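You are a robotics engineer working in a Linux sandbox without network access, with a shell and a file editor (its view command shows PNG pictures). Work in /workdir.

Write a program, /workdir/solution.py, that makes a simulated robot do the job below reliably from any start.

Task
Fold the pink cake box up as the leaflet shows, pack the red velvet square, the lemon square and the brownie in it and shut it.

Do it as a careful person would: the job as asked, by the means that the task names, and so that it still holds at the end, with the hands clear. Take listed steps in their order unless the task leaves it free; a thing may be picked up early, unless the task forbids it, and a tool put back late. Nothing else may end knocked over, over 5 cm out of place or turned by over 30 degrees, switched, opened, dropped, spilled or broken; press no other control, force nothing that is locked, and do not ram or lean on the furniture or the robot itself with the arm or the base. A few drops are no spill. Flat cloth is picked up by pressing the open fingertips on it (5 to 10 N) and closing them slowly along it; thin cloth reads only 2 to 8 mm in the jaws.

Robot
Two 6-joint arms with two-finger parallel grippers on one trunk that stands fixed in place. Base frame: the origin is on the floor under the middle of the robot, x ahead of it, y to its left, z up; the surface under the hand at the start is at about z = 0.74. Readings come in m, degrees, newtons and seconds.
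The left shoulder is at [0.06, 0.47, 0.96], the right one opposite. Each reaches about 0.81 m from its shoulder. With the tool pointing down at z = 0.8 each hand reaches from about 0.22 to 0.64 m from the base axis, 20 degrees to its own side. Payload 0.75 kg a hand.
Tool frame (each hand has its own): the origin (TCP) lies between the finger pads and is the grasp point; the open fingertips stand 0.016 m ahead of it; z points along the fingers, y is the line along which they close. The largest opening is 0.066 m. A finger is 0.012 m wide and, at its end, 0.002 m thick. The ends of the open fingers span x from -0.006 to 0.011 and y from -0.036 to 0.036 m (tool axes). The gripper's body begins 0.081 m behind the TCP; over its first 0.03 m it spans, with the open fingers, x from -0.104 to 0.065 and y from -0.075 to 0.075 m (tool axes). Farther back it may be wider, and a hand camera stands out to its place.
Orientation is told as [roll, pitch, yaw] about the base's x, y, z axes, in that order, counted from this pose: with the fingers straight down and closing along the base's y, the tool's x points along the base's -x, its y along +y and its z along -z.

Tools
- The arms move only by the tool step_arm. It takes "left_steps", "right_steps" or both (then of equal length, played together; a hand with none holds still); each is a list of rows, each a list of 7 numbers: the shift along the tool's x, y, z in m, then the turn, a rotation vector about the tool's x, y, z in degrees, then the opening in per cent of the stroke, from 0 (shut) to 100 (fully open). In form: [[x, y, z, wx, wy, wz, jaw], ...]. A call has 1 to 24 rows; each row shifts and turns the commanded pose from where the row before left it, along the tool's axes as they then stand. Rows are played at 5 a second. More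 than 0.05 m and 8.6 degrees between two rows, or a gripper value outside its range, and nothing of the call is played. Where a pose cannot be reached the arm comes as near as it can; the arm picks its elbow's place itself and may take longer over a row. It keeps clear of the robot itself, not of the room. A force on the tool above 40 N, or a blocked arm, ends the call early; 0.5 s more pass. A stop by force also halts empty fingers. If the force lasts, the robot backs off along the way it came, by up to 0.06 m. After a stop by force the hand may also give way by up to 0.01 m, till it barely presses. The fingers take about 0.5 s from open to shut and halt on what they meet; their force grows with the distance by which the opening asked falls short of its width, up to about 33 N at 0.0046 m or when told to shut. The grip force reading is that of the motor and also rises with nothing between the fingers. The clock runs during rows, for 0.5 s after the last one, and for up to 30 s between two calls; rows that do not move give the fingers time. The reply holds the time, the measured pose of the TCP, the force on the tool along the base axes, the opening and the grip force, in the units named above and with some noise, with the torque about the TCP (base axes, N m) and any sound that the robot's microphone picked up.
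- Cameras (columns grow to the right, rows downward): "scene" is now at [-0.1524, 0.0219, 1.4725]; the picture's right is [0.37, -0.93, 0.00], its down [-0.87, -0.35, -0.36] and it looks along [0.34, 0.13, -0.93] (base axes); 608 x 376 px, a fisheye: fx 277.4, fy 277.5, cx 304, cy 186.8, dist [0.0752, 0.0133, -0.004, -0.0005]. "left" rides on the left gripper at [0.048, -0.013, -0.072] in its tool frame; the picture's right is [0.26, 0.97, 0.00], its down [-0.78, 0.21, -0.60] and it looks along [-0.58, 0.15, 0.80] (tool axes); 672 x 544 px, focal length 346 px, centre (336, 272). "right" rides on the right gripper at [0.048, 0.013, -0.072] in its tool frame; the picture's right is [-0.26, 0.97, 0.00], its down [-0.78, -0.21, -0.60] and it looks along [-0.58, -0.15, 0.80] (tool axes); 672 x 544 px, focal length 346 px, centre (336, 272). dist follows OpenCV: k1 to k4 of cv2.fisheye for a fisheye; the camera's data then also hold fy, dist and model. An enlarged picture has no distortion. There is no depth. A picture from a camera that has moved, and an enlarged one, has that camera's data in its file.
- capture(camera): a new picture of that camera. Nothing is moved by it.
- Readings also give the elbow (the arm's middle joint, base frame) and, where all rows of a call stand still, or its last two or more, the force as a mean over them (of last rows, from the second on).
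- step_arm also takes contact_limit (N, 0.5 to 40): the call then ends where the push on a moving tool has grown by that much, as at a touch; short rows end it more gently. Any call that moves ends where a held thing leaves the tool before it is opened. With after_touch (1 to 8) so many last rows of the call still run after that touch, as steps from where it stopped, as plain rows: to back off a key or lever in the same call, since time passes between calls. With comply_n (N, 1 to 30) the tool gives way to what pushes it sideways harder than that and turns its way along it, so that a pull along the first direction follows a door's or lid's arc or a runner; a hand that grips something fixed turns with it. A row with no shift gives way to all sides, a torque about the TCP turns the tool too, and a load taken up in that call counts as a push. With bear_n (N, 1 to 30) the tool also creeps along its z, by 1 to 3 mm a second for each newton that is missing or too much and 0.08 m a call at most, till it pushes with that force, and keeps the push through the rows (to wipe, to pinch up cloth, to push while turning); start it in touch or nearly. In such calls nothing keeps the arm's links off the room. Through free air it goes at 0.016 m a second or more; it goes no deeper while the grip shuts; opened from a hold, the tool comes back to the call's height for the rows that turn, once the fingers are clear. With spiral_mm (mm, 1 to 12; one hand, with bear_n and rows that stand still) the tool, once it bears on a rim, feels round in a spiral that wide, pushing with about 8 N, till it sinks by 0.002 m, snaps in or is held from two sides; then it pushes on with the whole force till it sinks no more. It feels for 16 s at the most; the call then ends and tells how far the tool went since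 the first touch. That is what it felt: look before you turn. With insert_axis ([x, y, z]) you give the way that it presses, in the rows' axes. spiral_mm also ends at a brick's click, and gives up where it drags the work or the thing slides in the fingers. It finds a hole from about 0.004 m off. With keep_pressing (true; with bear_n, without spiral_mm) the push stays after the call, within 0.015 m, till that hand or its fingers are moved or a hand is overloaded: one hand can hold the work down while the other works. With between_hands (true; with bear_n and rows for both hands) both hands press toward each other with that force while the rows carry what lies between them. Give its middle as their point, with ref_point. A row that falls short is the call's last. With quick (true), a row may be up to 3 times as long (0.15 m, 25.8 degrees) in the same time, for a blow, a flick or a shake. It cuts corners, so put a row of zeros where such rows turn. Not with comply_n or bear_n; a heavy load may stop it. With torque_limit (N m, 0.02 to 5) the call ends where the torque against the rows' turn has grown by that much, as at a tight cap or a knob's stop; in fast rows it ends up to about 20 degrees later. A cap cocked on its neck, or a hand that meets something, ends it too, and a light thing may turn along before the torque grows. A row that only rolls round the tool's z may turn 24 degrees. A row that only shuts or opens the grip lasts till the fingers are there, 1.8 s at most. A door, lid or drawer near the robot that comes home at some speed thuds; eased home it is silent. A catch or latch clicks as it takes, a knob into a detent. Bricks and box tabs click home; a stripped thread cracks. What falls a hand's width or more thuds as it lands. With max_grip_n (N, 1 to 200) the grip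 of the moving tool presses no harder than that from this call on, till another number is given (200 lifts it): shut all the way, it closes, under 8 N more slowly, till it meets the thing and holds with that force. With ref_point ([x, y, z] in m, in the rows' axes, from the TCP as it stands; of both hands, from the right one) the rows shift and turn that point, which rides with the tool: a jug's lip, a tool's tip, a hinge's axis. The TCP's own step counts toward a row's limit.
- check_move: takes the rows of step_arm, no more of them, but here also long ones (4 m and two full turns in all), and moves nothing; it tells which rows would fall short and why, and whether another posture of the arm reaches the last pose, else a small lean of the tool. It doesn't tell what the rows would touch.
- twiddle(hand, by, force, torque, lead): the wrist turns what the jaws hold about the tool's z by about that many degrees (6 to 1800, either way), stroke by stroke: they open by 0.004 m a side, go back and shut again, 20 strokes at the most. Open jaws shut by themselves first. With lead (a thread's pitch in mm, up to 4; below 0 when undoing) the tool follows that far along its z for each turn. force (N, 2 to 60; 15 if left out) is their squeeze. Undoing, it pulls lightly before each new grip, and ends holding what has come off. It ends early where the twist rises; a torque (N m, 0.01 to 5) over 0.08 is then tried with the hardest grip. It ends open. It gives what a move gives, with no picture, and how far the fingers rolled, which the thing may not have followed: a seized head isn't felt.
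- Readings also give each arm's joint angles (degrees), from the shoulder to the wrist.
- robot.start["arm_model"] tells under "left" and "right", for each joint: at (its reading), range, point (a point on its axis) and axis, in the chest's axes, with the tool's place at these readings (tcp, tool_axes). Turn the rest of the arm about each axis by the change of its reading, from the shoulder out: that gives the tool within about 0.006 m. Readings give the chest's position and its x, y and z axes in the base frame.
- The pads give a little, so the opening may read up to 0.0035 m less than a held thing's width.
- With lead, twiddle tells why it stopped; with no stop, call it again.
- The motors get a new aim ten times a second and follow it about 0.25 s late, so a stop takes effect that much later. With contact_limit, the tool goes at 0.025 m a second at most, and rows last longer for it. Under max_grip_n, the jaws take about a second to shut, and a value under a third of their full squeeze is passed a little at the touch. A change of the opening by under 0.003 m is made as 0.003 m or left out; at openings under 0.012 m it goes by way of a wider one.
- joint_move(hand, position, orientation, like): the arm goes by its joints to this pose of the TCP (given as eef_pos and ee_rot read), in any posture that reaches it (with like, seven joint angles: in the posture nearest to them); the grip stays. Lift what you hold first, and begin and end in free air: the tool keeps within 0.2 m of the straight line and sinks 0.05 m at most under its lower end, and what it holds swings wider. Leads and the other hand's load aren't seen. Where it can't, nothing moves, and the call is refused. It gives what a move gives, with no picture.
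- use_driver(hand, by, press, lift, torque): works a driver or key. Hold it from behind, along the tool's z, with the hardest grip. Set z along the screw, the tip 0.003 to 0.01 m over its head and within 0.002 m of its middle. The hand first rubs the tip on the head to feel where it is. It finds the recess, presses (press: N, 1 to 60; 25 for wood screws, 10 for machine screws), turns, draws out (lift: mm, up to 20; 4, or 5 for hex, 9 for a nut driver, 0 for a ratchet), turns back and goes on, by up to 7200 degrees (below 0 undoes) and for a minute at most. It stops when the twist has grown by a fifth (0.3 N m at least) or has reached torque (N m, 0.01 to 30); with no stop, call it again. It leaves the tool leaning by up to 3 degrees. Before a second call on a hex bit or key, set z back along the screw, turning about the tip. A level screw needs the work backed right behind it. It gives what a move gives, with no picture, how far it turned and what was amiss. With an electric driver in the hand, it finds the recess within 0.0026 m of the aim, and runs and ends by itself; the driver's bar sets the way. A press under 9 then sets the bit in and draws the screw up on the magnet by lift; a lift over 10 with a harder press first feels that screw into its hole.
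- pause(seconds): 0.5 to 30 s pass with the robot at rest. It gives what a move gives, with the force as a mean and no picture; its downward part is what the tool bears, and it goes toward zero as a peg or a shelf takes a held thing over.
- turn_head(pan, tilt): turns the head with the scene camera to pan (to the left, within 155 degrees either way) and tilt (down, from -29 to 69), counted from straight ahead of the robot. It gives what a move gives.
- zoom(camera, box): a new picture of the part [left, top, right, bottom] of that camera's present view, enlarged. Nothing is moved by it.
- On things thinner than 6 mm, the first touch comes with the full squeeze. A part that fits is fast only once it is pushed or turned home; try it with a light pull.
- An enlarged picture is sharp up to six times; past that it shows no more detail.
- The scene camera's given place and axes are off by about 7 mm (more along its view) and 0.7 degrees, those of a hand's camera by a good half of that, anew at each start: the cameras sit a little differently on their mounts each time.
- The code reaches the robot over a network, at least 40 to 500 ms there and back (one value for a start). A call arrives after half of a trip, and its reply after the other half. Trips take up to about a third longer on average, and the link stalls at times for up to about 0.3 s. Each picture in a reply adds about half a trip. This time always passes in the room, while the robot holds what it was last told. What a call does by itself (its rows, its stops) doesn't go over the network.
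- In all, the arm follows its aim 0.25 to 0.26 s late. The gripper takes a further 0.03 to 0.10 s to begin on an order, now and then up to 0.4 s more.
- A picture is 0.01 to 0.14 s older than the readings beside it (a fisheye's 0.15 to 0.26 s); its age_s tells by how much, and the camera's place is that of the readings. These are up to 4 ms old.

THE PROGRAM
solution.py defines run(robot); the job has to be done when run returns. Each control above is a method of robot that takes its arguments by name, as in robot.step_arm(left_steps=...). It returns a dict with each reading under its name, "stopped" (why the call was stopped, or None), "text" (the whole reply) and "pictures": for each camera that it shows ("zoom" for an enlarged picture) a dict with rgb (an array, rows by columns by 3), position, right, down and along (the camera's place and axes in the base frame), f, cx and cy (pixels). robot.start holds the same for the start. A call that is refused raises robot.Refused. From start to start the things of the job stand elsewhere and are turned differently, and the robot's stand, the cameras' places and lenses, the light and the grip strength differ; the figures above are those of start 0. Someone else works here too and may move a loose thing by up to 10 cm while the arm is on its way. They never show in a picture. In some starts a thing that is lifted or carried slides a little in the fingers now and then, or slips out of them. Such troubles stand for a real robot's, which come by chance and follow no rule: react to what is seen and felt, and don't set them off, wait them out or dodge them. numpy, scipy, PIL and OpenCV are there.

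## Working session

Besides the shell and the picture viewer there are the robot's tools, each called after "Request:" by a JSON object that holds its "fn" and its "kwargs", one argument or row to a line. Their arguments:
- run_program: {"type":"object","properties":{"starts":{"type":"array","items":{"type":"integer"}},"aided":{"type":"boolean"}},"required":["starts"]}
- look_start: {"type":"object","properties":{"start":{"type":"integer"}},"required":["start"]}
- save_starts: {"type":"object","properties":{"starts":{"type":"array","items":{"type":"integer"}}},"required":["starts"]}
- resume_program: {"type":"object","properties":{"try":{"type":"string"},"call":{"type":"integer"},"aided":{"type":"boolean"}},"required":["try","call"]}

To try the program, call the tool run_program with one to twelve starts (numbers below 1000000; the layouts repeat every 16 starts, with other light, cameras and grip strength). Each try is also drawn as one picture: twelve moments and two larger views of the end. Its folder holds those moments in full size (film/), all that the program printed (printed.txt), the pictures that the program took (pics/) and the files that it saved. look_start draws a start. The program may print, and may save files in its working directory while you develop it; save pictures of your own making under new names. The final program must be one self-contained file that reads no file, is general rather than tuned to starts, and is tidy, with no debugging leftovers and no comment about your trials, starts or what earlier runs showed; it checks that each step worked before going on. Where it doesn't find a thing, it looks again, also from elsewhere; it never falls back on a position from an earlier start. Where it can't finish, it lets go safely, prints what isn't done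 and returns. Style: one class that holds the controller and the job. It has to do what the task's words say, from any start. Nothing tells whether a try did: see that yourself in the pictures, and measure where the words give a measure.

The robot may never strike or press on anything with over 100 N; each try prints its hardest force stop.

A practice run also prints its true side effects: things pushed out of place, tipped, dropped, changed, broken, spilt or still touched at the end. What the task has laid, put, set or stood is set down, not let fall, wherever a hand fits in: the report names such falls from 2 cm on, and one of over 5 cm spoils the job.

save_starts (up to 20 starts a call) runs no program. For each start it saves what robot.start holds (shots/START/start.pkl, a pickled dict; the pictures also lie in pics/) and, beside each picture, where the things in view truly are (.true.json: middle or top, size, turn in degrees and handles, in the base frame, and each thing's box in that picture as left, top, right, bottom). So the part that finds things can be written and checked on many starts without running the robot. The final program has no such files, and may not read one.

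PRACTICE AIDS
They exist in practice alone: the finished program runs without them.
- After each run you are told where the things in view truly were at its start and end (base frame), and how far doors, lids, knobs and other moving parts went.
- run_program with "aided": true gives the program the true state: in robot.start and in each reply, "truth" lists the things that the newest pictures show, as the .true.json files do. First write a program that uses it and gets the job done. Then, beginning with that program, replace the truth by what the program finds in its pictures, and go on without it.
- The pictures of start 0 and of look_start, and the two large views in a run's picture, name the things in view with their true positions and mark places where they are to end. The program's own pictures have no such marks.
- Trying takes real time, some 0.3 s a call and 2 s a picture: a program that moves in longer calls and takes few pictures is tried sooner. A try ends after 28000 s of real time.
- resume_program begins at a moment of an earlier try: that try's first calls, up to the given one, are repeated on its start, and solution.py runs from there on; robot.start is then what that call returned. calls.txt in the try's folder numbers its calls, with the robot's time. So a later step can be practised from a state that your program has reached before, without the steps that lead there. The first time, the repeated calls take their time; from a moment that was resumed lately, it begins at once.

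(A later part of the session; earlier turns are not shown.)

```bash
cd /workdir && cat src/p2_arm.py
```

```text
def touching(p, R, toward, jaw=0., force=ZERO):
    """The waypoint that puts at p that corner of the fingertips which is foremost along `toward`."""
    corner = np.clip(8 * R.T @ unit(toward), -1, 1) * [4.9, 2.2 + jaw / 2, 0]
    return Way(np.asarray(p, float) - R @ corner, R, jaw, np.asarray(force, float))


def drawn_back(way, distance):
    """The same waypoint, unloaded and that far back along the fingers."""
    return Way(way.p - way.R[:, 2] * distance, way.R, way.jaw)


class CakeBoxJob:
    """The controller of both arms, their eyes and the job itself."""

    def __init__(self, robot):
        self.robot = robot
        self.reply = robot.start
        self.clicked = dict.fromkeys(BOTH, False)
        self.pressed = dict.fromkeys(BOTH, 0)
        self.box = WORK_PLACE.copy()
        self.angle = dict.fromkeys(HINGES, 0.)
        self.expected = {}
        self.locked = set()
        self.settled = {'lid'}
        self.parked = set()
        self.cakes = {}
        self.carrying = False
        self.head = SimpleNamespace(fisheye=None, error=np.zeros(6), backdrop=None)
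        self.arm = {}
        chest = np.array(robot.start['chest position'])
        for hand in BOTH:
            model = robot.start['arm_model'][hand]
            arm = self.arm[hand] = SimpleNamespace(
                q0=np.radians(model['at'])[JOINTS], limits=np.radians(model['range'])[JOINTS],
                points=np.array(model['point'])[JOINTS] + chest,
                axes=np.array([unit(model['axis'][i]) for i in JOINTS]),
                tcp=np.array(model['tcp']) + chest, tool=nearest_rotation(np.array(model['tool_axes']).T),
                errors=np.zeros(len(ARM_SPREAD)), lead={1: FRICTION, -1: -FRICTION}, camera=None, jaw=STROKE)
            arm.limits[4, 0] = 0        # the wrist never flips over
            self.take_over(hand)

    # ------------------------------------------------------------------ kinematics

    def nominal(self, hand, q):
        """The TCP, the tool axes and the joints' points and axes as the robot itself reckons them."""
        arm = self.arm[hand]
        R, t = np.eye(3), ZERO
        points, axes = np.empty((2, 6, 3))
        for i in range(6):
            points[i], axes[i] = R @ arm.points[i] + t, R @ arm.axes[i]
            R = R @ expm(arm.axes[i] * (q[i] - arm.q0[i]))
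            t = points[i] - R @ arm.points[i]
        return R @ arm.tcp + t, R @ arm.tool, points, axes

    def levers(self, hand, q):
        """The lever that the arm's weight has about each joint."""
        p, R, points, axes = self.nominal(hand, q)
        reach = np.array([points[4]] * 3 + [p - .09 * R[:, 2]] * 3) - points
        return axes[:, 0] * reach[:, 1] - axes[:, 1] * reach[:, 0]

    def actual(self, hand, q, errors=None):
        """Like nominal, but for the fingertips and with the arm's measured errors."""
        e = self.arm[hand].errors if errors is None else errors
        p, R, points, axes = self.nominal(hand, q + e[:6] + np.r_[0, e[12:16], 0] * self.levers(hand, q))
        return p + R @ (e[6:9] + TIP) + e[9:12], R, points, axes

    def sag(self, hand, q):
        """How far each joint hangs off its command."""
        return -SAG * self.levers(hand, q)

    def inverse(self, hand, p, R, q):
        """The joints near q that put the fingertips at p, R, and the miss, in which a degree is half a mm."""
        low, high = self.arm[hand].limits.T
        for _ in range(40):
            t, Q, points, axes = self.actual(hand, q)
            miss = np.r_[p - t, .2 * logm(R @ Q.T)]
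            if np.linalg.norm(miss) < 3e-5:
                break
            J = np.vstack([np.cross(axes, t - points).T, .2 * axes.T])
            dq = np.linalg.solve(J.T @ J + 2e-5 * np.eye(6), J.T @ miss)
            q = np.clip(q + dq * min(1, .3 / np.abs(dq).max()), low + .04, high - .04)
        return q, np.linalg.norm(np.r_[miss[:3], miss[3:] / 7])

    def posture(self, hand, p, R):
        """The joints for a pose, with the forearm twisted least."""
        found = [self.inverse(hand, p, R, np.r_[np.radians([45, 10, 85, 0, 60]), roll]) for roll in (-2, 0, 2)]
        q, miss = min(found, key=lambda f: f[1] + 1e-4 * abs(f[0][3]))
        if miss > .003:
            raise Trouble('a pose is out of reach')
        return q

    def joints(self, hand):
        """The joint readings, sharpened by the finer reading of the tool's pose."""
        q = np.radians(self.reply[hand + '_joint angles'])[JOINTS]
        p, R, points, axes = self.nominal(hand, q)
        J = np.vstack([5 * np.cross(axes, p - points).T, axes.T])
        miss = np.r_[5 * (self.reply[hand + '_eef_pos'] - p), logm(from_rpy(self.reply[hand + '_ee_rot']) @ R.T)]
        return q + np.linalg.solve(J.T @ J + np.eye(6), J.T @ miss)

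    def box_frame(self, box=None):
        x, y, heading = self.box if box is None else box
        return np.array([x, y, TABLE]), expm(UP * heading)

    def to_base(self, hand, way, box=None):
        origin, axes = self.box_frame(box)
        mirror = np.diag([1., SIDE[hand], 1.])
        axes = axes @ mirror
        return Way(origin + axes @ way.p / 1000, axes @ way.R @ mirror, way.jaw,
                   axes @ way.force, axes @ way.moment * SIDE[hand])

    def to_box(self, hand, q):
        origin, axes = self.box_frame()
        mirror = np.diag([1., SIDE[hand], 1.])
        p, R = self.actual(hand, q)[:2]
        return Way(mirror @ axes.T @ (p - origin) * 1000, mirror @ axes.T @ R @ mirror, self.arm[hand].jaw)

    def aim(self, hand):
        """The waypoint at which the hand was last told to be, without its load."""
        return self.to_box(hand, self.arm[hand].q)

    def reached(self, hand):
        """The waypoint at which the hand really is."""
        return self.to_box(hand, self.joints(hand))

    def miss(self, hand):
        return np.linalg.norm(self.reached(hand).p - self.aim(hand).p)

    def opening(self, hand):
        return self.reply[hand + '_opening'] * 1000

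    # ------------------------------------------------------------------ motion

    def take_over(self, hand):
        """Start afresh from where the arm stands."""
        arm = self.arm[hand]
        arm.q = self.joints(hand)
        arm.command = self.nominal(hand, arm.q + (arm.lead[1] + arm.lead[-1]) / 2 - self.sag(hand, arm.q))[:2]
        arm.load, arm.sense = np.zeros((2, 6))

    def anchor(self, hand):
        """Make the robot's commanded pose the very one on record here."""
        arm = self.arm[hand]
        p, R = arm.command
        self.reply = self.robot.joint_move(hand=hand, position=p.tolist(), orientation=to_rpy(R).tolist(),
                                           like=np.degrees(np.insert(arm.q, 2, 0)).tolist())

    def start_afresh(self):
        for hand in BOTH:
            self.take_over(hand)
        for hand in BOTH:
            self.anchor(hand)

    def rows(self, hand, path):
        """Rows for step_arm that lead by the joints' sag, their friction and the wanted load."""
        arm = self.arm[hand]
        rows = []
        for q, jaw, load in path:
            arm.sense = np.where(np.abs(q - arm.q) > np.radians(.03), np.sign(q - arm.q), arm.sense)
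            arm.q, arm.jaw, arm.load = q, jaw, load
            tip, _, points, axes = self.actual(hand, q)
            push = (np.cross(axes, tip - points) @ load[:3] + axes @ load[3:]) / STIFFNESS
            lead = (arm.lead[1] * (1 + arm.sense) + arm.lead[-1] * (1 - arm.sense)) / 2
            p, R = self.nominal(hand, q + push + lead - self.sag(hand, q))[:2]
            at, C = arm.command
            shift, spin = C.T @ (p - at), logm(C.T @ R)
            share = 1 / max(1, np.linalg.norm(shift) / .0495, np.linalg.norm(spin) / .149)
            row = np.round(np.r_[shift * share, np.degrees(spin * share), np.clip(jaw / STROKE, 0, 1) * 100], 5)
            arm.command = (at + C @ row[:3], C @ expm(np.radians(row[3:6])))
            rows.append(row.tolist())
        return rows

    def play(self, paths, hold=0, **options):
        """Play joint paths together. A stop is Trouble, but after a lost grip on the card the paths go on."""
        count = max(map(len, paths.values())) + hold
        paths = {hand: path + path[-1:] * (count - len(path)) for hand, path in paths.items()}
        done = 0
        while done < count:
            rows = {hand + '_steps': self.rows(hand, path[done:done + 24]) for hand, path in paths.items()}
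            self.reply = self.robot.step_arm(**rows, **options)
            if 'click' in (self.reply.get('heard') or ''):
                self.clicked.update(dict.fromkeys(paths, True))
            why = self.reply['stopped']
            row = re.search(r'row (\d+)', why or '')
            done = min(done + (max(int(row[1]), 1) if row else 24), count)
            if why:
                for hand, path in paths.items():
                    self.arm[hand].jaw = path[done - 1][1]
                self.start_afresh()
                if self.carrying or 'left the tool' not in why:
                    raise Trouble('the arm was stopped: ' + why)

    def line(self, hand, goals, step, ang, start=None):
        """A joint path along straight lines through waypoints in the base frame."""
        arm = self.arm[hand]
        q, jaw, load = start or (arm.q, arm.jaw, arm.load)
        p, R = self.actual(hand, q)[:2]
        path = []
        for goal in goals:
            spin, end = logm(R.T @ goal.R), np.r_[goal.force, goal.moment]
            count = int(max(np.linalg.norm(goal.p - p) * 1000 / step, np.degrees(np.linalg.norm(spin)) / ang,
                            np.linalg.norm(goal.force - load[:3]) / 4) - .01) + 1
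            for k in np.arange(1, count + 1) / count:
                q, miss = self.inverse(hand, p + (goal.p - p) * k, R @ expm(spin * k), q)
                if miss > .003:
                    raise Trouble('a path is out of reach')
                path.append((q, jaw + (goal.jaw - jaw) * k, load + (end - load) * k))
            p, R, jaw, load = goal.p, goal.R, goal.jaw, end
        return path

    @staticmethod
    def each(hands, plan):
        """Pairs of a hand and its plan; the plan is the same for all, or a function of the hand."""
        return [(hand, plan(hand) if callable(plan) else plan) for hand in BOTH if hand in hands]

    def go(self, hands, ways, step=25, ang=5, hold=0, **options):
        """Move along straight lines, by at most step mm and ang degrees a row, then hold for some rows."""
        self.play({hand: self.line(hand, [self.to_base(hand, way) for way in plan], step, ang)
                   for hand, plan in self.each(hands, ways)}, hold, **options)

    def fly(self, hands, way, height, box=None):
        """Rise to that height, cross over while the hand turns by its joints, and come down on the waypoint."""
        paths = {}
        for hand, plan in self.each(hands, way):
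            arm = self.arm[hand]
            arm.lead = {1: FRICTION, -1: -FRICTION}
            goal = self.to_base(hand, plan, box)
            here, R = self.actual(hand, arm.q)[:2]
            start, end = (np.r_[p[:2], max(p[2], TABLE + height / 1000)] for p in (here, goal.p))
            path = self.line(hand, [Way(start, R, arm.jaw)], 40, 8)
            q0, q1 = path[-1][0], self.posture(hand, end, goal.R)
            turns = np.abs(q1 - q0)
            count = int(max(turns.max() / .11, turns[3:].sum() / .16, np.linalg.norm(end - start) / .035, 2)) + 1
            for k in np.arange(1, count + 1) / count:
                q = q0 + (q1 - q0) * k
                q = self.inverse(hand, start + (end - start) * k, self.actual(hand, q)[1], q)[0]
                path.append((q, goal.jaw, np.zeros(6)))
            paths[hand] = path + self.line(hand, [goal], 30, 8, path[-1])
        self.play(paths, 1)
        if max(map(self.miss, paths)) > 25:
            self.start_afresh()
            raise Trouble('a hand did not get to its place')

    def settle(self, hands, within=1.2, rounds=4):
        """In free air, correct each joint's lead until the fingertips stand within so many mm of their aim."""
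        for _ in range(rounds):
            paths = {}
            for hand, arm in self.each(hands, self.arm.get):
                if self.miss(hand) < within:
                    continue
                lag = arm.q - self.joints(hand)
                off = np.abs(lag) > np.radians([.04, .04, .06, .12, .12, .3])
                for sense in (1, -1):
                    arm.lead[sense] = arm.lead[sense] + .8 * np.clip(lag, -.01, .01) * (arm.sense == sense) * off
                arm.sense = np.where(off, np.sign(lag), arm.sense)
                paths[hand] = [(arm.q, arm.jaw, arm.load)]
            if not paths:
                return
            self.play(paths, 1)

    def set_jaws(self, hands, jaw, hold, **options):
        """Take the load off where the hands stand, and open or shut them."""
        self.go(hands, lambda hand: [self.aim(hand)._replace(jaw=jaw)], hold=hold, **options)

    def let_go(self, hands, jaw, distance):
        self.set_jaws(hands, jaw, 2)
        self.go(hands, lambda hand: [drawn_back(self.aim(hand), distance)])

    def rise(self, hands, height):
        self.go(hands, lambda hand: [self.aim(hand)._replace(p=self.aim(hand).p + UP * height)], step=10)

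    def rest(self, hands=BOTH):
        """Take the hands to the sides, out of the head camera's way."""
        self.fly(hands, lambda hand: Way(np.array([-40., 370, 160]), leaning(0, 5, x=-U), self.arm[hand].jaw),
                 100, WORK_PLACE)

    def get_clear(self):
        """Free the hands that are at work from whatever they hold or touch, and take them to rest."""
        for _ in range(4):
            hands = [hand for hand in BOTH if abs(self.aim(hand).p[1]) < 330 or self.aim(hand).p[2] < 100]
            try:
                if hands:
                    self.go(hands, lambda hand: [self.aim(hand)._replace(jaw=min(self.opening(hand) + 22, STROKE))],
                            hold=4)
                    self.go(hands, lambda hand: [drawn_back(self.aim(hand), 50)], step=10)
                return self.rest()
            except (Trouble, self.robot.Refused) as trouble:
                print('On the way out:', trouble)
        raise Trouble('the hands are not free')
```

```bash
cd /workdir && cat src/p3_eyes.py
```

```text
    # ------------------------------------------------------------------ hand cameras

    def hand_view(self, hand):
        picture = self.robot.capture(camera=hand)['pictures'][hand]
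        return SimpleNamespace(hand=hand, q=self.joints(hand), rgb=picture['rgb'], given=pinhole(picture))

    def hand_camera(self, view, errors=None):
        p, R = self.actual(view.hand, view.q, errors)[:2]
        offset, axes = self.arm[view.hand].camera
        return view.given._replace(p=p + R @ offset, R=R @ axes)

    def find_camera_mount(self, hand, views):
        """Place a hand's camera relative to the fingertips, by the open fingers' outlines in its pictures."""
        image = blur(np.median([view.rgb.max(2) for view in views], 0), .8)
        given = views[0].given
        guess = given._replace(p=np.array([.0483, -.0128 * SIDE[hand], -.0728]),
                               R=self.nominal(hand, views[0].q)[1].T @ given.R)
        X, along = [], []
        for g in (1, -1):
            for corner, slope in (([-.0027, g * .0333, .016], [-.351, g * .0955, -1]),
                                  ([.0071, g * .0355, .016], [.202, g * .4385, -1])):
                X += [np.add(corner, np.multiply(slope, d)) for d in np.linspace(.002, .04, 12)]
                along += [slope] * 12
            X += [[x, g * .0333, .016] for x in np.linspace(-.001, .005, 6)]
            along += [U] * 6
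        X = np.array(X)
        inside = np.column_stack([np.full(len(X), .002), np.sign(X[:, 1]) * .0345, X[:, 2] - .004])

        def contrast(uv):
            v = sample(image, uv)
            return (v[:, 4:] - v[:, :-4]) * (v[:, :-4] < 100)

        cam = fit_edges(guess, X, np.array(along), X - inside, contrast, (45, 30, 15, 8, 4, 3), [.004] * 6).cam
        self.arm[hand].camera = (cam.p - TIP, cam.R)

    def locate_camera(self, view):
        """Fit a hand camera's pose in the box frame (in metres) to the outline of the flat blank."""
        rgb = blur(view.rgb, .8)
        pink = rgb[..., 0] - rgb[..., 1]
        square = np.ones((9, 9), 'u1')
        dark = cv2.dilate(cv2.morphologyEx(np.uint8(rgb.max(2) < 75), cv2.MORPH_OPEN, square), square).astype('f4')
        clear = panel_at(CUTS.p + 6 * CUTS.normal) < 0
        X, out = (CUTS.p[clear] + UP * CARD / 2) / 1000, CUTS.normal[clear]

        def contrast(uv):
            v = sample(pink, uv)
            seen = (uv > 3).all(2) & (uv < np.subtract(pink.shape[::-1], 3)).all(2) & (sample(dark, uv) == 0)
            return (v[:, :-4] - v[:, 4:]) * seen[:, 2:-2]

        origin, axes = self.box_frame()
        cam = self.hand_camera(view)
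        guess = cam._replace(p=axes.T @ (cam.p - origin), R=axes.T @ cam.R)
        return fit_edges(guess, X, np.cross(out, UP), out, contrast, (60, 50, 40, 30, 20, 14, 8, 5, 4, 4),
                         [.02] * 3 + [.12] * 3)

    def survey(self):
        """Measure the arms' errors and the blank's pose from both hands' pictures of the flat blank."""
        views = []
        place = np.r_[np.clip(self.box[0], .34, .40), self.box[1], 0]
        for k, (u, v, z, roll, pitch, spin) in enumerate(SURVEY):
            way = Way(np.array([u, v, z], float), from_rpy([roll, pitch, 0]) @ turn(UP, spin), STROKE)
            if k == 0:
                self.fly(BOTH, way, 150, place)
            else:
                self.play({hand: self.line(hand, [self.to_base(hand, way, place)], 25, 5) for hand in BOTH}, 1)
            self.settle(BOTH)
            views += [self.hand_view(hand) for hand in BOTH]
        for hand in BOTH:
            self.find_camera_mount(hand, [view for view in views if view.hand == hand])
        fits = [(view, self.locate_camera(view)) for view in views]
        floor = np.diag([.0005] * 3 + [.002] * 3) ** 2
        fits = [(view, fit.cam, np.linalg.cholesky(np.linalg.inv(fit.covariance + floor)).T)
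                for view, fit in fits if fit.matched > max(70, .85 * fit.found)]
        if min(sum(view.hand == hand for view, _, _ in fits) for hand in BOTH) < 5:
            return False

        def residuals(x):
            errors = dict(zip(BOTH, x[3:].reshape(2, -1)))
            origin, axes = self.box_frame(x[:3])
            terms = [e / ARM_SPREAD for e in errors.values()]
            for view, seen, weight in fits:
                cam = self.hand_camera(view, errors[view.hand])
                terms.append(weight @ np.r_[axes.T @ (cam.p - origin) - seen.p, logm(axes.T @ cam.R @ seen.R.T)])
            return np.concatenate(terms)

        x = np.r_[self.box, np.zeros(2 * len(ARM_SPREAD))]
        for tolerance in (1000, 30, 6, 3, 2, 2):
            r = residuals(x)
            J = np.column_stack([(residuals(x + e * 1e-5) - r) / 1e-5 for e in np.eye(len(x))])
            weighted = J.T / np.hypot(1, r / tolerance)
            x = x - np.linalg.solve(weighted @ J, weighted @ r)
        if np.std(residuals(x)) > 2:
            return False
        self.box = x[:3]
        for hand, errors in zip(BOTH, x[3:].reshape(2, -1)):
            self.arm[hand].errors = errors
        return True

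    # ------------------------------------------------------------------ head camera

    def head_view(self, point, half_width, half_height=None):
        """An enlarged picture around a point in the base frame; its size is in pixels of the plain view."""
        eye = self.head.fisheye
        ray = pinhole(eye).R.T @ (point - eye['position'])
        K = np.array([[eye['f'], 0, eye['cx']], [0, eye['fy'], eye['cy']], [0, 0, 1]])
        centre = cv2.fisheye.distortPoints((ray[:2] / ray[2])[None, None], K, np.array(eye['dist']))[0, 0]
        half = np.array([half_width, half_height or half_width])
        box = np.r_[centre - half, centre + half].astype(int).tolist()
        picture = self.robot.zoom(camera='scene', box=box)['pictures']['zoom']
        return SimpleNamespace(rgb=picture['rgb'], given=pinhole(picture))

    def table_view(self):
        """The head camera's picture of the whole table, and its camera."""
        view = self.head_view(np.array([.42, 0, TABLE]), 150, 90)
        return self.head_camera(view), view.rgb

    def head_camera(self, view, error=None):
        """The view's camera, shifted and turned about the work place by its measured error."""
        error = self.head.error if error is None else error
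        pivot = np.array([WORK_PLACE[0] + .05, 0, TABLE])
        Q = expm(error[3:])
        return view.given._replace(p=pivot + Q @ (view.given.p - pivot) + error[:3], R=Q @ view.given.R)

    def box_view(self):
        """A picture of the box with its pinkness and how much each pixel counts."""
        origin, axes = self.box_frame()
        view = self.head_view(origin + axes @ [.04, 0, .02], 64 if len(self.locked) == 2 else 86)
        view.pink, view.weight = pinkness(view.rgb)
        edge = project(self.head_camera(view), PLATFORM_EDGE[[0, -1]] + .01 * U) / 2
        cv2.fillConvexPoly(view.weight, np.int32([*edge, *edge[::-1] + (0, 999)]), 0)
        view.glare = halved(np.clip((blur(view.rgb[..., 0], .8) - 200) / 25, 0, 1))
        if self.head.backdrop:
            earlier, masks = self.head.backdrop
            pixels = np.dstack(np.meshgrid(*(np.arange(1., n, 2) for n in view.rgb.shape[1::-1])))
            pink, bright = cv2.split(sample(masks, project(earlier, view.given.p + rays(view.given, pixels)) / 2))
            view.weight *= (1 - pink) * (1 - bright * view.glare * (1 - view.pink))
            view.pink = np.maximum(view.pink, view.glare * (1 - bright))
        return view

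    def draw_box(self, cam, box, angles, shape):
        origin, axes = self.box_frame(box)
        return draw_card(cam._replace(p=axes.T @ (cam.p - origin) * 1000, R=axes.T @ cam.R), angles, shape)

    def find_blank(self):
        """Find the flat blank anywhere on the table before the robot."""
        cam, rgb = self.table_view()
        cells = table_grid(4)
        pink = sample(pinkness(rgb)[0], project(cam, cells) / 2)
        pink = cv2.copyMakeBorder(pink, *[63] * 4, cv2.BORDER_CONSTANT, value=0)
        offsets = np.dstack(np.mgrid[-252:253:4, -252:253:4])
        best = (0,)
        for heading in range(-88, 90, 2):
            shape = np.float32(panel_at(offsets @ turn(UP, heading)[:2, :2]) >= 0)
            template = 1.5 * shape - .5 * cv2.dilate(shape, disc(13))
            _, score, _, (col, row) = cv2.minMaxLoc(cv2.matchTemplate(pink, template, cv2.TM_CCORR) / shape.sum())
            best = max(best, (score, *cells[row, col, :2], np.radians(heading)))
        if best[0] < .7:
            return False
        self.box = np.array(best[1:])
        return True

    def align_head_camera(self, view):
        """Correct the head camera so that it shows the flat blank where the hands' cameras found it."""
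        def model(error):
            return self.draw_box(self.head_camera(view, error), self.box, {}, view.pink.shape)

        self.head.error = descend(model, view, np.zeros(6), np.zeros(6), np.array([.015] * 3 + [.012] * 3),
                                  np.array([.001, .001, .003, .01, .01, .005]), (10, 8, 4, 4, 2, 1.2, 1.2))
        beside = cv2.dilate(model(self.head.error), disc(9)) < .1
        masks = np.float32(np.dstack([view.pink > .3, halved(view.rgb[..., 0]) > 175]) & beside[..., None])
        self.head.backdrop = (view.given, cv2.dilate(masks, disc(5)))

    def track(self, view):
        """Fit the box's pose and hinge angles to a picture; tell the share of the box that doesn't match."""
        cam = self.head_camera(view)
        prior = np.r_[self.box, [self.expected.get(n, self.angle[n]) for n in HINGES]]
        loose = {'back': 2, **dict.fromkeys(self.settled, .01), **dict.fromkeys(self.expected, 25)}
        spread = np.r_[.02, .02, .1, [loose.get(n, 6) for n in HINGES]]
        steps = np.r_[.001, .001, .008, [1 if n in ('back', 'lid') or 'outer' in n else 2 for n in HINGES]]

        def model(x):
            return self.draw_box(cam, x[:3], dict(zip(HINGES, x[3:])), view.pink.shape)

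        def cost(x):
            wrong = np.minimum(blur((model(x) - view.pink) * view.weight, 1.5) ** 2, .3)
            return wrong.sum() + 2 * np.log1p(((x - prior) / spread) ** 2).sum()

        def scan(x, names):
            for k, name in enumerate(HINGES, 3):
                if name in names:
                    x = min([x] + [np.r_[x[:k], a, x[k + 1:]] for a in range(0, 112, 3)], key=cost)
            return x

        stiff = np.r_[1, 1, 1, [.1 if n in ('back', 'lid') else .01 for n in HINGES]]
        x = descend(model, view, prior, prior, spread * stiff, steps, (10, 6, 3))
        doubtful = {'front', *self.expected} if len(self.locked) < 2 else self.expected
        x = descend(model, view, scan(x, doubtful), prior, spread / 4, steps, (4, 2))
        x = descend(model, view, scan(x, self.expected), prior, spread, steps, (2, 1.2, 1.2))
        drawn = model(x)
        wrong = np.abs(blur((drawn - view.pink) * view.weight, 1.5)) * (cv2.dilate(drawn, disc(11)) > .5) > .5
        return x, wrong.sum() / max(drawn.sum(), 1)

    def side_view(self):
        """The middle of a hand camera's picture from beside the box."""
        self.fly('left', Way(np.array([0., 180, 177]), leaning(0, 40, y=U), STROKE), 177)
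        view = self.hand_view('left')
        self.rest('left')
        cam = self.hand_camera(view)
        zoom = 600 / cam.f
        shift = 280 - zoom * project(cam, self.box_frame()[0] + .05 * UP)
        view.cam = cam._replace(f=zoom * cam.f, centre=zoom * cam.centre + shift)
        view.pink, view.weight = pinkness(cv2.warpAffine(view.rgb, np.c_[zoom * np.eye(2), shift], (560, 560)))
        return view

    def measure_lid(self, view):
        """Fit the lid and its flap to a view from the side; from the head, a lid ajar looks shut."""
        def model(x):
            angles = {**self.angle, 'front': 90, 'back': 90, 'lid': x[3], 'flap': x[4]}
            return self.draw_box(view.cam._replace(p=view.cam.p + x[:3]), self.box, angles, view.pink.shape)

        starts = [np.r_[ZERO, lid, flap] for lid, flap in ((90, 90), (72, 100), (50, 55), (50, 15), (20, 58))]
        fits = [descend(model, view, x, x, np.r_[[.003] * 3, 15, 25], np.r_[[.001] * 3, 1, 2], (6, 3, 1.5))
                for x in starts]
        x = min(fits, key=lambda x: np.abs((model(x) - view.pink) * view.weight).sum())
        self.angle.update(back=90, lid=x[3], flap=x[4])

    def view_with_cakes(self):
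        """Like box_view, but the cakes in the picture are noted and don't count."""
        view = self.box_view()
        cam = self.head_camera(view)
        self.spot_cakes(cam, view.rgb)
        for name, pose in self.cakes.items():
            corners = np.vstack([cake_outline(pose, z, CAKE_HALF + 5) for z in (0, CAKES[name].height + CARD)])
            cv2.fillConvexPoly(view.weight, cv2.convexHull(np.int32(project(cam, corners) / 2)), 0)
        return view

    def search_box(self, view, last):
        """The pose, within a hand's width of the last one, at which the box as it is folded matches best."""
        cam, angles = self.head_camera(view), {**self.angle, **self.expected}
        poses = last + np.mgrid[-6:7, -6:7, -3:4].reshape(3, -1).T * [.02, .02, .17]
        gain = (2 * view.pink - 1) * view.weight
        return max(poses, key=lambda pose: (self.draw_box(cam, pose, angles, gain.shape) * gain).sum())

    def look(self):
        """With the hands at rest, see where the box stands and how far each hinge is folded."""
        for hand in BOTH:
            if self.miss(hand) > 10:
                self.anchor(hand)
        view, last = self.view_with_cakes(), self.box
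        x, misfit = self.track(view)
        # If that fits badly, the box may have been pushed away, with the step done or not.
        for outcome in (self.expected, {name: self.angle[name] for name in self.expected}):
            if misfit > .025:
                self.expected = outcome
                self.box = self.search_box(view, last)
                x, misfit = min((x, misfit), self.track(self.view_with_cakes()), key=lambda fit: fit[1])
        if misfit > .15:
            raise Trouble('the box does not look as it should')
        self.box, self.angle, self.expected = x[:3], dict(zip(HINGES, x[3:])), {}
        if self.angle['lid'] > 25:
            self.measure_lid(self.side_view())
```

```bash
cd /workdir && cat src/p5_cakes.py src/p6_job.py
```

```text
    # ------------------------------------------------------------------ seeing the cakes

    def box_place(self, u, v):
        """The pose of something that stands square in the box."""
        origin, axes = self.box_frame()
        return np.r_[(origin + axes @ [u, v, 0] / 1000)[:2], self.box[2]]

    def in_box(self, pose):
        """Where a square stands in the box frame, and by how many degrees it is turned from square."""
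        origin, axes = self.box_frame()
        u, v = (pose - origin)[:2] @ axes[:2, :2] * 1000
        return u, v, (np.degrees(pose[2] - self.box[2]) + 45) % 90 - 45

    def floor_under(self, pose):
        """The height of what a cake stands on: the card or the table."""
        panel = panel_at(np.array(self.in_box(pose)))
        return CARD * (panel == 0 or panel > 0 and not self.locked)

    def spot_cakes(self, cam, rgb):
        """Note the poses of those cakes that a picture shows."""
        rgb = blur(rgb, 1)
        radius = np.hypot(*np.mgrid[-56:57:4, -56:57:4])
        core, ring = radius < 20, (radius > 42) & (radius < 55)
        for name, cake in CAKES.items():
            cells = table_grid(4, cake.height)
            alike = likeness(sample(rgb, project(cam, cells)), table_colour(cam, rgb) * cake.colour, cake.spread)
            _, score, _, (col, row) = cv2.minMaxLoc(cv2.filter2D(alike, -1, core / core.sum() - 2 * ring / ring.sum()))
            guess = cells[row, col] * [1, 1, 0]
            if score > .36 and np.linalg.norm((self.cakes.get(name, guess) - guess)[:2]) < .13:
                pose = fit_cake(cake, cam, rgb, guess, self.floor_under(guess))
                if pose is not None:
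                    self.cakes[name] = pose

    def find_cakes(self):
        """Look for the cakes whose place isn't known: with the head, then from above each side of the table."""
        if len(self.cakes) < len(CAKES):
            self.spot_cakes(*self.table_view())
        for hand in BOTH:
            for u in (-20, 130):
                if len(self.cakes) < len(CAKES):
                    self.fly(hand, Way(np.array([u, 300., 170]), leaning(-10, 0, x=-U), STROKE), 170, WORK_PLACE)
                    view = self.hand_view(hand)
                    self.spot_cakes(self.hand_camera(view), view.rgb)
                    self.spot_cakes(*self.table_view())
                    self.rest(hand)
        for name in CAKES:
            if name not in self.cakes:
                raise Trouble(f'the {name} was not found')

    def leeway(self, cells):
        """For cells 4 mm apart: the distance (mm) from where the card or a hand comes low during the folding."""
        u, v = np.moveaxis((cells - WORK_PLACE)[..., :2] * 1000, -1, 0)
        swept = (np.abs(u - 20) < 110) & (np.abs(v) < 290) | (np.abs(u - 140) < 35) & (v < 0) & (v > -262)
        for share in np.linspace(0, 1, 5):
            origin, axes = self.box_frame(self.box + share * (WORK_PLACE - self.box))
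            swept |= panel_at((cells - origin) @ axes * 1000) >= 0
        return 4 * cv2.distanceTransform(np.uint8(~swept), cv2.DIST_L2, 5)

    def cake_in_the_way(self):
        cells = table_grid(4)
        leeway = self.leeway(cells)
        for name, pose in self.cakes.items():
            nearest = np.linalg.norm((cells - pose)[..., :2], axis=-1).argmin()
            if leeway.flat[nearest] < (28 if name in self.parked else 40):
                return name

    def free_spot(self, hand, name):
        """The nearest place on the bare table where a cake is out of the way and can be taken again."""
        cam, rgb = self.table_view()
        rgb, cells = blur(rgb, 1), table_grid(4)
        bare = likeness(sample(rgb, project(cam, cells)), table_colour(cam, rgb), (.3, .08, .07)) > .12
        for other, pose in self.cakes.items():
            for z in (0, CAKES[other].height):
                at_z = cells + (cam.p - cells) * z / 1000 / (cam.p[2] - TABLE)
                bare |= np.linalg.norm((at_z - pose)[..., :2], axis=-1) < .038
        allowed = (4 * cv2.distanceTransform(np.uint8(bare), cv2.DIST_L2, 5) > 34) & (self.leeway(cells) > 45)
        allowed &= (np.abs(SIDE[hand] * cells[..., 1] - .29) < .09) & (np.abs(cells[..., 0] - .48) < .15)
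        for other, pose in self.cakes.items():
            allowed &= (np.abs(cells - pose)[..., :2] > (.062, .084)).any(-1) | (other == name)
        if not allowed.any():
            raise Trouble(f'there is no free place for the {name}')
        spots = cells[allowed][:, :2]
        return np.r_[spots[np.linalg.norm(spots - self.cakes[name][:2], axis=1).argmin()], SIDE[hand] * .1]

    # ------------------------------------------------------------------ handling the cakes

    @staticmethod
    def cake_way(name, z, jaw):
        """The waypoint, in a cake's own frame, that holds it z mm above the table."""
        return Way(UP * (CAKES[name].height - 14 + z), leaning(-12, 0, x=U), jaw)

    def go_over(self, hand, name, stops, jaw=0., step=12, hold=1):
        """Take the hand through stops, each of them a pose of the cake and its height above the table."""
        ways = [self.to_base(hand, self.cake_way(name, z, jaw), pose) for pose, z in stops]
        self.play({hand: self.line(hand, ways, step, 5)}, hold)

    def best_grip(self, hand, name, pose):
        """The cake's pose, turned by so many quarters that the gripper has room and the wrist turns little."""
        origin, axes = self.box_frame()
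        R, t = map(np.array, zip(*panel_poses(self.angle).values()))
        card = np.einsum('nij,nj->ni', R[CUTS.panel], CUTS.p) + t[CUTS.panel]
        things = np.vstack([PLATFORM_EDGE, origin + card[card[:, 2] > 8] @ axes.T / 1000] + [
            cake_outline(place, CAKES[other].height) for other, place in self.cakes.items()])
        x, y, yaw = pose
        grips = []
        for twist in SIDE[hand] * yaw % (np.pi / 2) + np.pi / 2 * np.arange(-1, 3):
            pose = np.array([x, y, SIDE[hand] * twist])
            low, high = (self.to_base(hand, self.cake_way(name, z, 0), pose) for z in (0, 85))
            try:
                roll = self.posture(hand, high.p, high.R)[5]
            except Trouble:
                continue
            if abs(roll - twist + 2.5) < 1:
                points = ((things - low.p) @ low.R * 1000)[:, None]
                room = np.linalg.norm(points - np.clip(points, GRIPPER[:, 0], GRIPPER[:, 1]), axis=-1).min()
                grips.append((min(room, 20) - 3 * abs(twist), *pose))
        if not grips:
            raise Trouble(f'the {name} is out of reach')
        return np.array(max(grips)[1:])

    def pick_cake(self, hand, name):
        """Hover over a cake until the hand's camera shows it between the fingers, and grip it lightly."""
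        pose, jaw = self.best_grip(hand, name, self.cakes.pop(name)), 60
        floor = self.floor_under(pose)
        self.fly(hand, self.cake_way(name, floor + 28, jaw), 110, pose)
        for _ in range(4):
            self.settle(hand)
            view = self.hand_view(hand)
            before, pose = pose, fit_cake(CAKES[name], self.hand_camera(view), blur(view.rgb, 1), pose, floor)
            if pose is None:
                break
            self.go_over(hand, name, [(pose, floor + 28), (pose, floor + 20)], jaw)
            if (np.abs(pose - before) < (.006, .006, .1)).all():
                self.settle(hand)
                self.go_over(hand, name, [(pose, floor)], jaw, 5)
                self.settle(hand, rounds=2)
                self.set_jaws(hand, 0, 9, max_grip_n=3.5)
                if abs(self.opening(hand) - 44) < 6:
                    return pose
                break
        raise Trouble(f'the {name} was not between the fingers')

    def carry_cake(self, hand, name, legs, floor):
        """Carry the held cake along the legs, checking that it is still there, and set it down at their end."""
        pose = legs[-1][-1][0]
        self.carrying = True
        try:
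            for stops in legs:
                self.go_over(hand, name, stops)
                self.settle(hand, rounds=2)
                if self.opening(hand) < 38:
                    raise Trouble(f'the {name} slipped out')
            self.go_over(hand, name, [(pose, floor)], step=3, hold=2)
        finally:
            self.carrying = False
        self.set_jaws(hand, 52, 4)
        self.cakes[name] = pose

    def hand_for(self, name):
        return 'left' if self.in_box(self.cakes[name])[1] + 54 * CAKES[name].slot > 0 else 'right'

    def park_cake(self, name):
        """Set a cake aside."""
        hand = self.hand_for(name)
        spot = self.free_spot(hand, name)
        pose = self.pick_cake(hand, name)
        self.carry_cake(hand, name, [[(pose, 38), ((pose + spot) / 2, 38), (spot, 38)], [(spot, 8)]], 0)
        self.parked.add(name)
        self.go_over(hand, name, [(spot, 30)], 52, 6)

    def way_in(self, v, u=4):
        """Stops that lead down into the box in front of the overhanging flap."""
        return [(self.box_place(u, v), z) for u, z in ((-10, 85), (-9, 45), (u, 10))]

    def outer_cakes(self):
        """How far to the left the left and the right cake stand in the box."""
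        return [self.in_box(self.cakes[name])[1] for name, cake in CAKES.items() if cake.slot]

    def pack_cake(self, name):
        """Put a cake in its slot; the outer slots are as far out as the fingers have room."""
        hand = self.hand_for(name)
        slot = CAKES[name].slot
        stops = self.way_in(47 * slot if slot else np.mean(self.outer_cakes()))
        pose = self.pick_cake(hand, name)
        beside = self.box_place(-10, self.in_box(pose)[1])
        self.carry_cake(hand, name, [[(pose, 85), ((pose + beside) / 2, 85), (beside, 85), stops[0]], stops[1:]], CARD)
        self.go_over(hand, name, [(stops[2][0], 22)] + stops[1::-1], 52, 6)

    def spread_cakes(self):
        """Open the jaws between the outer cakes, to make room for the middle one."""
        stops, name = self.way_in(2, 8), 'lemon square'
        self.fly('right', self.cake_way(name, 85, 0), 100, stops[0][0])
        self.settle('right')
        self.go_over('right', name, stops[1:] + [(stops[2][0], CARD)], step=8)
        self.settle('right')
        here = self.aim('right')
        self.go('right', [here._replace(jaw=jaw) for jaw in (20, *range(30, 56, 5), 55, 55, 55, 43, 30)],
                hold=1, max_grip_n=200)
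        self.go_over('right', name, stops[1::-1], 30)

    def gather_cake(self, name):
        """Nudge a cake away from the side wall, so that the lid's wing can't land on it."""
        u, v, _ = self.in_box(self.cakes[name])
        hand, low = 'left' if v > 0 else 'right', CARD + CAKES[name].height - 8

        def way(v, z):
            return Way(np.array([u + 1 - max(0, z - 40) / 3, v, z]), leaning(-15, -8, x=V))

        self.fly(hand, way(78, 75), 110)
        self.settle(hand, 2)
        self.go(hand, [way(80, 45), way(91, 41)], step=8, hold=1)
        self.settle(hand, rounds=2)
        self.go(hand, [way(92, low), way(81, low)], step=3, hold=3)
        self.go(hand, [way(86, low), way(86, 40), way(78, 75)], step=8)

    # ------------------------------------------------------------------ the job

    def attempt(self, action, *arguments):
        """Do one action, get free if it goes wrong, and look at the result."""
        try:
            action(*arguments)
            self.rest()
        except (Trouble, self.robot.Refused) as trouble:
            print(f'{action.__name__}: {trouble}')
            self.get_clear()
        self.look()

    def make_room(self):
        """Set aside the cakes that lie where the walls are to be folded."""
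        for _ in range(8):
            self.find_cakes()
            name = self.cake_in_the_way()
            if not name:
                return
            self.attempt(self.park_cake, name)
        raise Trouble('the cakes are in the way of the folding')

    def ensure(self, goal, next_action, tries):
        """Do what next_action() names, until it names nothing more."""
        for _ in range(tries):
            if len(self.locked) < 2:
                self.make_room()
            action = next_action()
            if not action:
                return
            self.attempt(*action)
        if next_action():
            raise Trouble(goal)

    def strayed(self, distance, degrees):
        gap = self.box - WORK_PLACE
        return np.hypot(*gap[:2]) * 1000 > distance or abs(np.degrees(gap[2])) > degrees

    def get_bearings(self):
        for hand in BOTH:
            self.anchor(hand)
        self.rest()
        self.reply = self.robot.turn_head(pan=0, tilt=50)
        self.head.fisheye = self.robot.capture(camera='scene')['pictures']['scene']
        for _ in range(3):
            if not self.find_blank():
                continue
            surveyed = self.survey()
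            self.rest()
            if surveyed:
                view = self.box_view()
                self.align_head_camera(view)
                if self.track(view)[1] < .02:
                    return
            self.head.error, self.head.backdrop = np.zeros(6), None
        raise Trouble('the flat box was not found')

    def next_for_front(self):
        if self.angle['front'] < 55:
            if self.strayed(15, 5):
                return self.slide_blank,
            return (self.prise_front,) if self.angle['front'] < 15 else (self.squeeze_front,)

    def next_for_back(self):
        if self.angle['back'] < 60:
            if self.angle['back'] < 20 and self.strayed(13, 4):
                return self.slide_blank,
            return (self.prise_wing,) if self.angle['right wing'] < 11 else (self.roll_back,)

    def next_for_ears(self):
        for hand in BOTH:
            if min(self.angle[hand + ' front ear'], self.angle[hand + ' back ear']) < EAR_IN:
                return (self.slide_blank,) if self.strayed(20, 6) else (self.fold_ears, hand)

    def next_for_sides(self):
        for hand in ('right', 'left'):
            if self.angle[hand + ' outer'] > 80 and (self.clicked[hand] or self.pressed[hand] > 1):
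                self.locked.add(hand)
            else:
                self.locked.discard(hand)
                if self.angle[hand + ' outer'] > 80:
                    return self.seat_tab, hand
                if not self.locked and self.strayed(20, 6):
                    return self.slide_blank,
                if self.angle[hand + ' outer'] > 18:
                    return self.roll_side, hand
                return (self.prise_side, hand) if self.side_edge(hand)[2] < 6 else (self.lift_side, hand)

    def next_for_lid_parts(self):
        if self.strayed(12, 4):
            return self.shift_box,
        if self.angle['front'] < 85:
            return self.stand_front,
        if self.angle['flap'] < 45:
            return self.fold_flap,
        if min(self.angle['left wing'], self.angle['right wing']) < 40:
            return self.fold_wings,

    def next_for_packing(self):
        self.find_cakes()
        places = {name: self.in_box(self.cakes[name]) for name in CAKES}
        astray = [name for name, (u, v, twist) in places.items()
                  if abs(u - 4) > 12 or abs(v - 60 * CAKES[name].slot) > 22 or abs(twist) > 25]
        for name in astray[:1] or CAKES:
            u, v, _ = np.abs(places[name])
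            if u < 44 and 54 < v < 100:
                if v > 68:
                    raise Trouble(f'the {name} lies against a side wall')
                return self.gather_cake, name
        if astray:
            if not CAKES[astray[0]].slot and np.ptp(self.outer_cakes()) < 110:
                return self.spread_cakes,
            return self.pack_cake, astray[0]

    def next_for_shutting(self):
        if self.angle['lid'] > 25:
            return (self.reopen_lid,) if self.angle['lid'] < 60 else None
        if self.strayed(16, 5):
            return (self.shift_box,) if self.angle['back'] < 80 else (self.stand_back,)
        for hand in BOTH:
            if self.angle[hand + ' wing'] < 92:
                return self.square_wing, hand
        return (self.stand_back,) if self.angle['back'] < 80 else (self.shut_lid,)

    def raise_front(self):
        self.ensure('the front wall is not up', self.next_for_front, 12)

    def raise_back(self):
        self.ensure('the back wall is not up', self.next_for_back, 12)

    def turn_ears_in(self):
        self.ensure('the ears are not folded in', self.next_for_ears, 7)

    def lock_sides(self):
        self.ensure('the side walls are not locked', self.next_for_sides, 18)
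        for hand in BOTH:
            for part, angle in LOCKED_SIDE.items():
                self.angle[f'{hand} {part}'] = angle
                self.settled.add(f'{hand} {part}')

    def fold_lid_parts(self):
        self.ensure('the tuck flap and the wings are not folded', self.next_for_lid_parts, 10)

    def pack_cakes(self):
        self.ensure('the cakes are not packed', self.next_for_packing, 16)

    def shut(self):
        for _ in range(3):
            self.ensure('the lid is not shut', self.next_for_shutting, 12)
            self.attempt(self.press_lid)
            if self.angle['lid'] > 82:
                return
        raise Trouble('the lid does not stay shut')

    def steps(self):
        return [self.get_bearings, self.raise_front, self.raise_back, self.turn_ears_in, self.lock_sides,
                self.fold_lid_parts, self.pack_cakes, self.shut]

    def run(self):
        try:
            for step in self.steps():
                step()
        except (Trouble, self.robot.Refused) as trouble:
            print('Not done:', trouble)


def run(robot):
    CakeBoxJob(robot).run()
```

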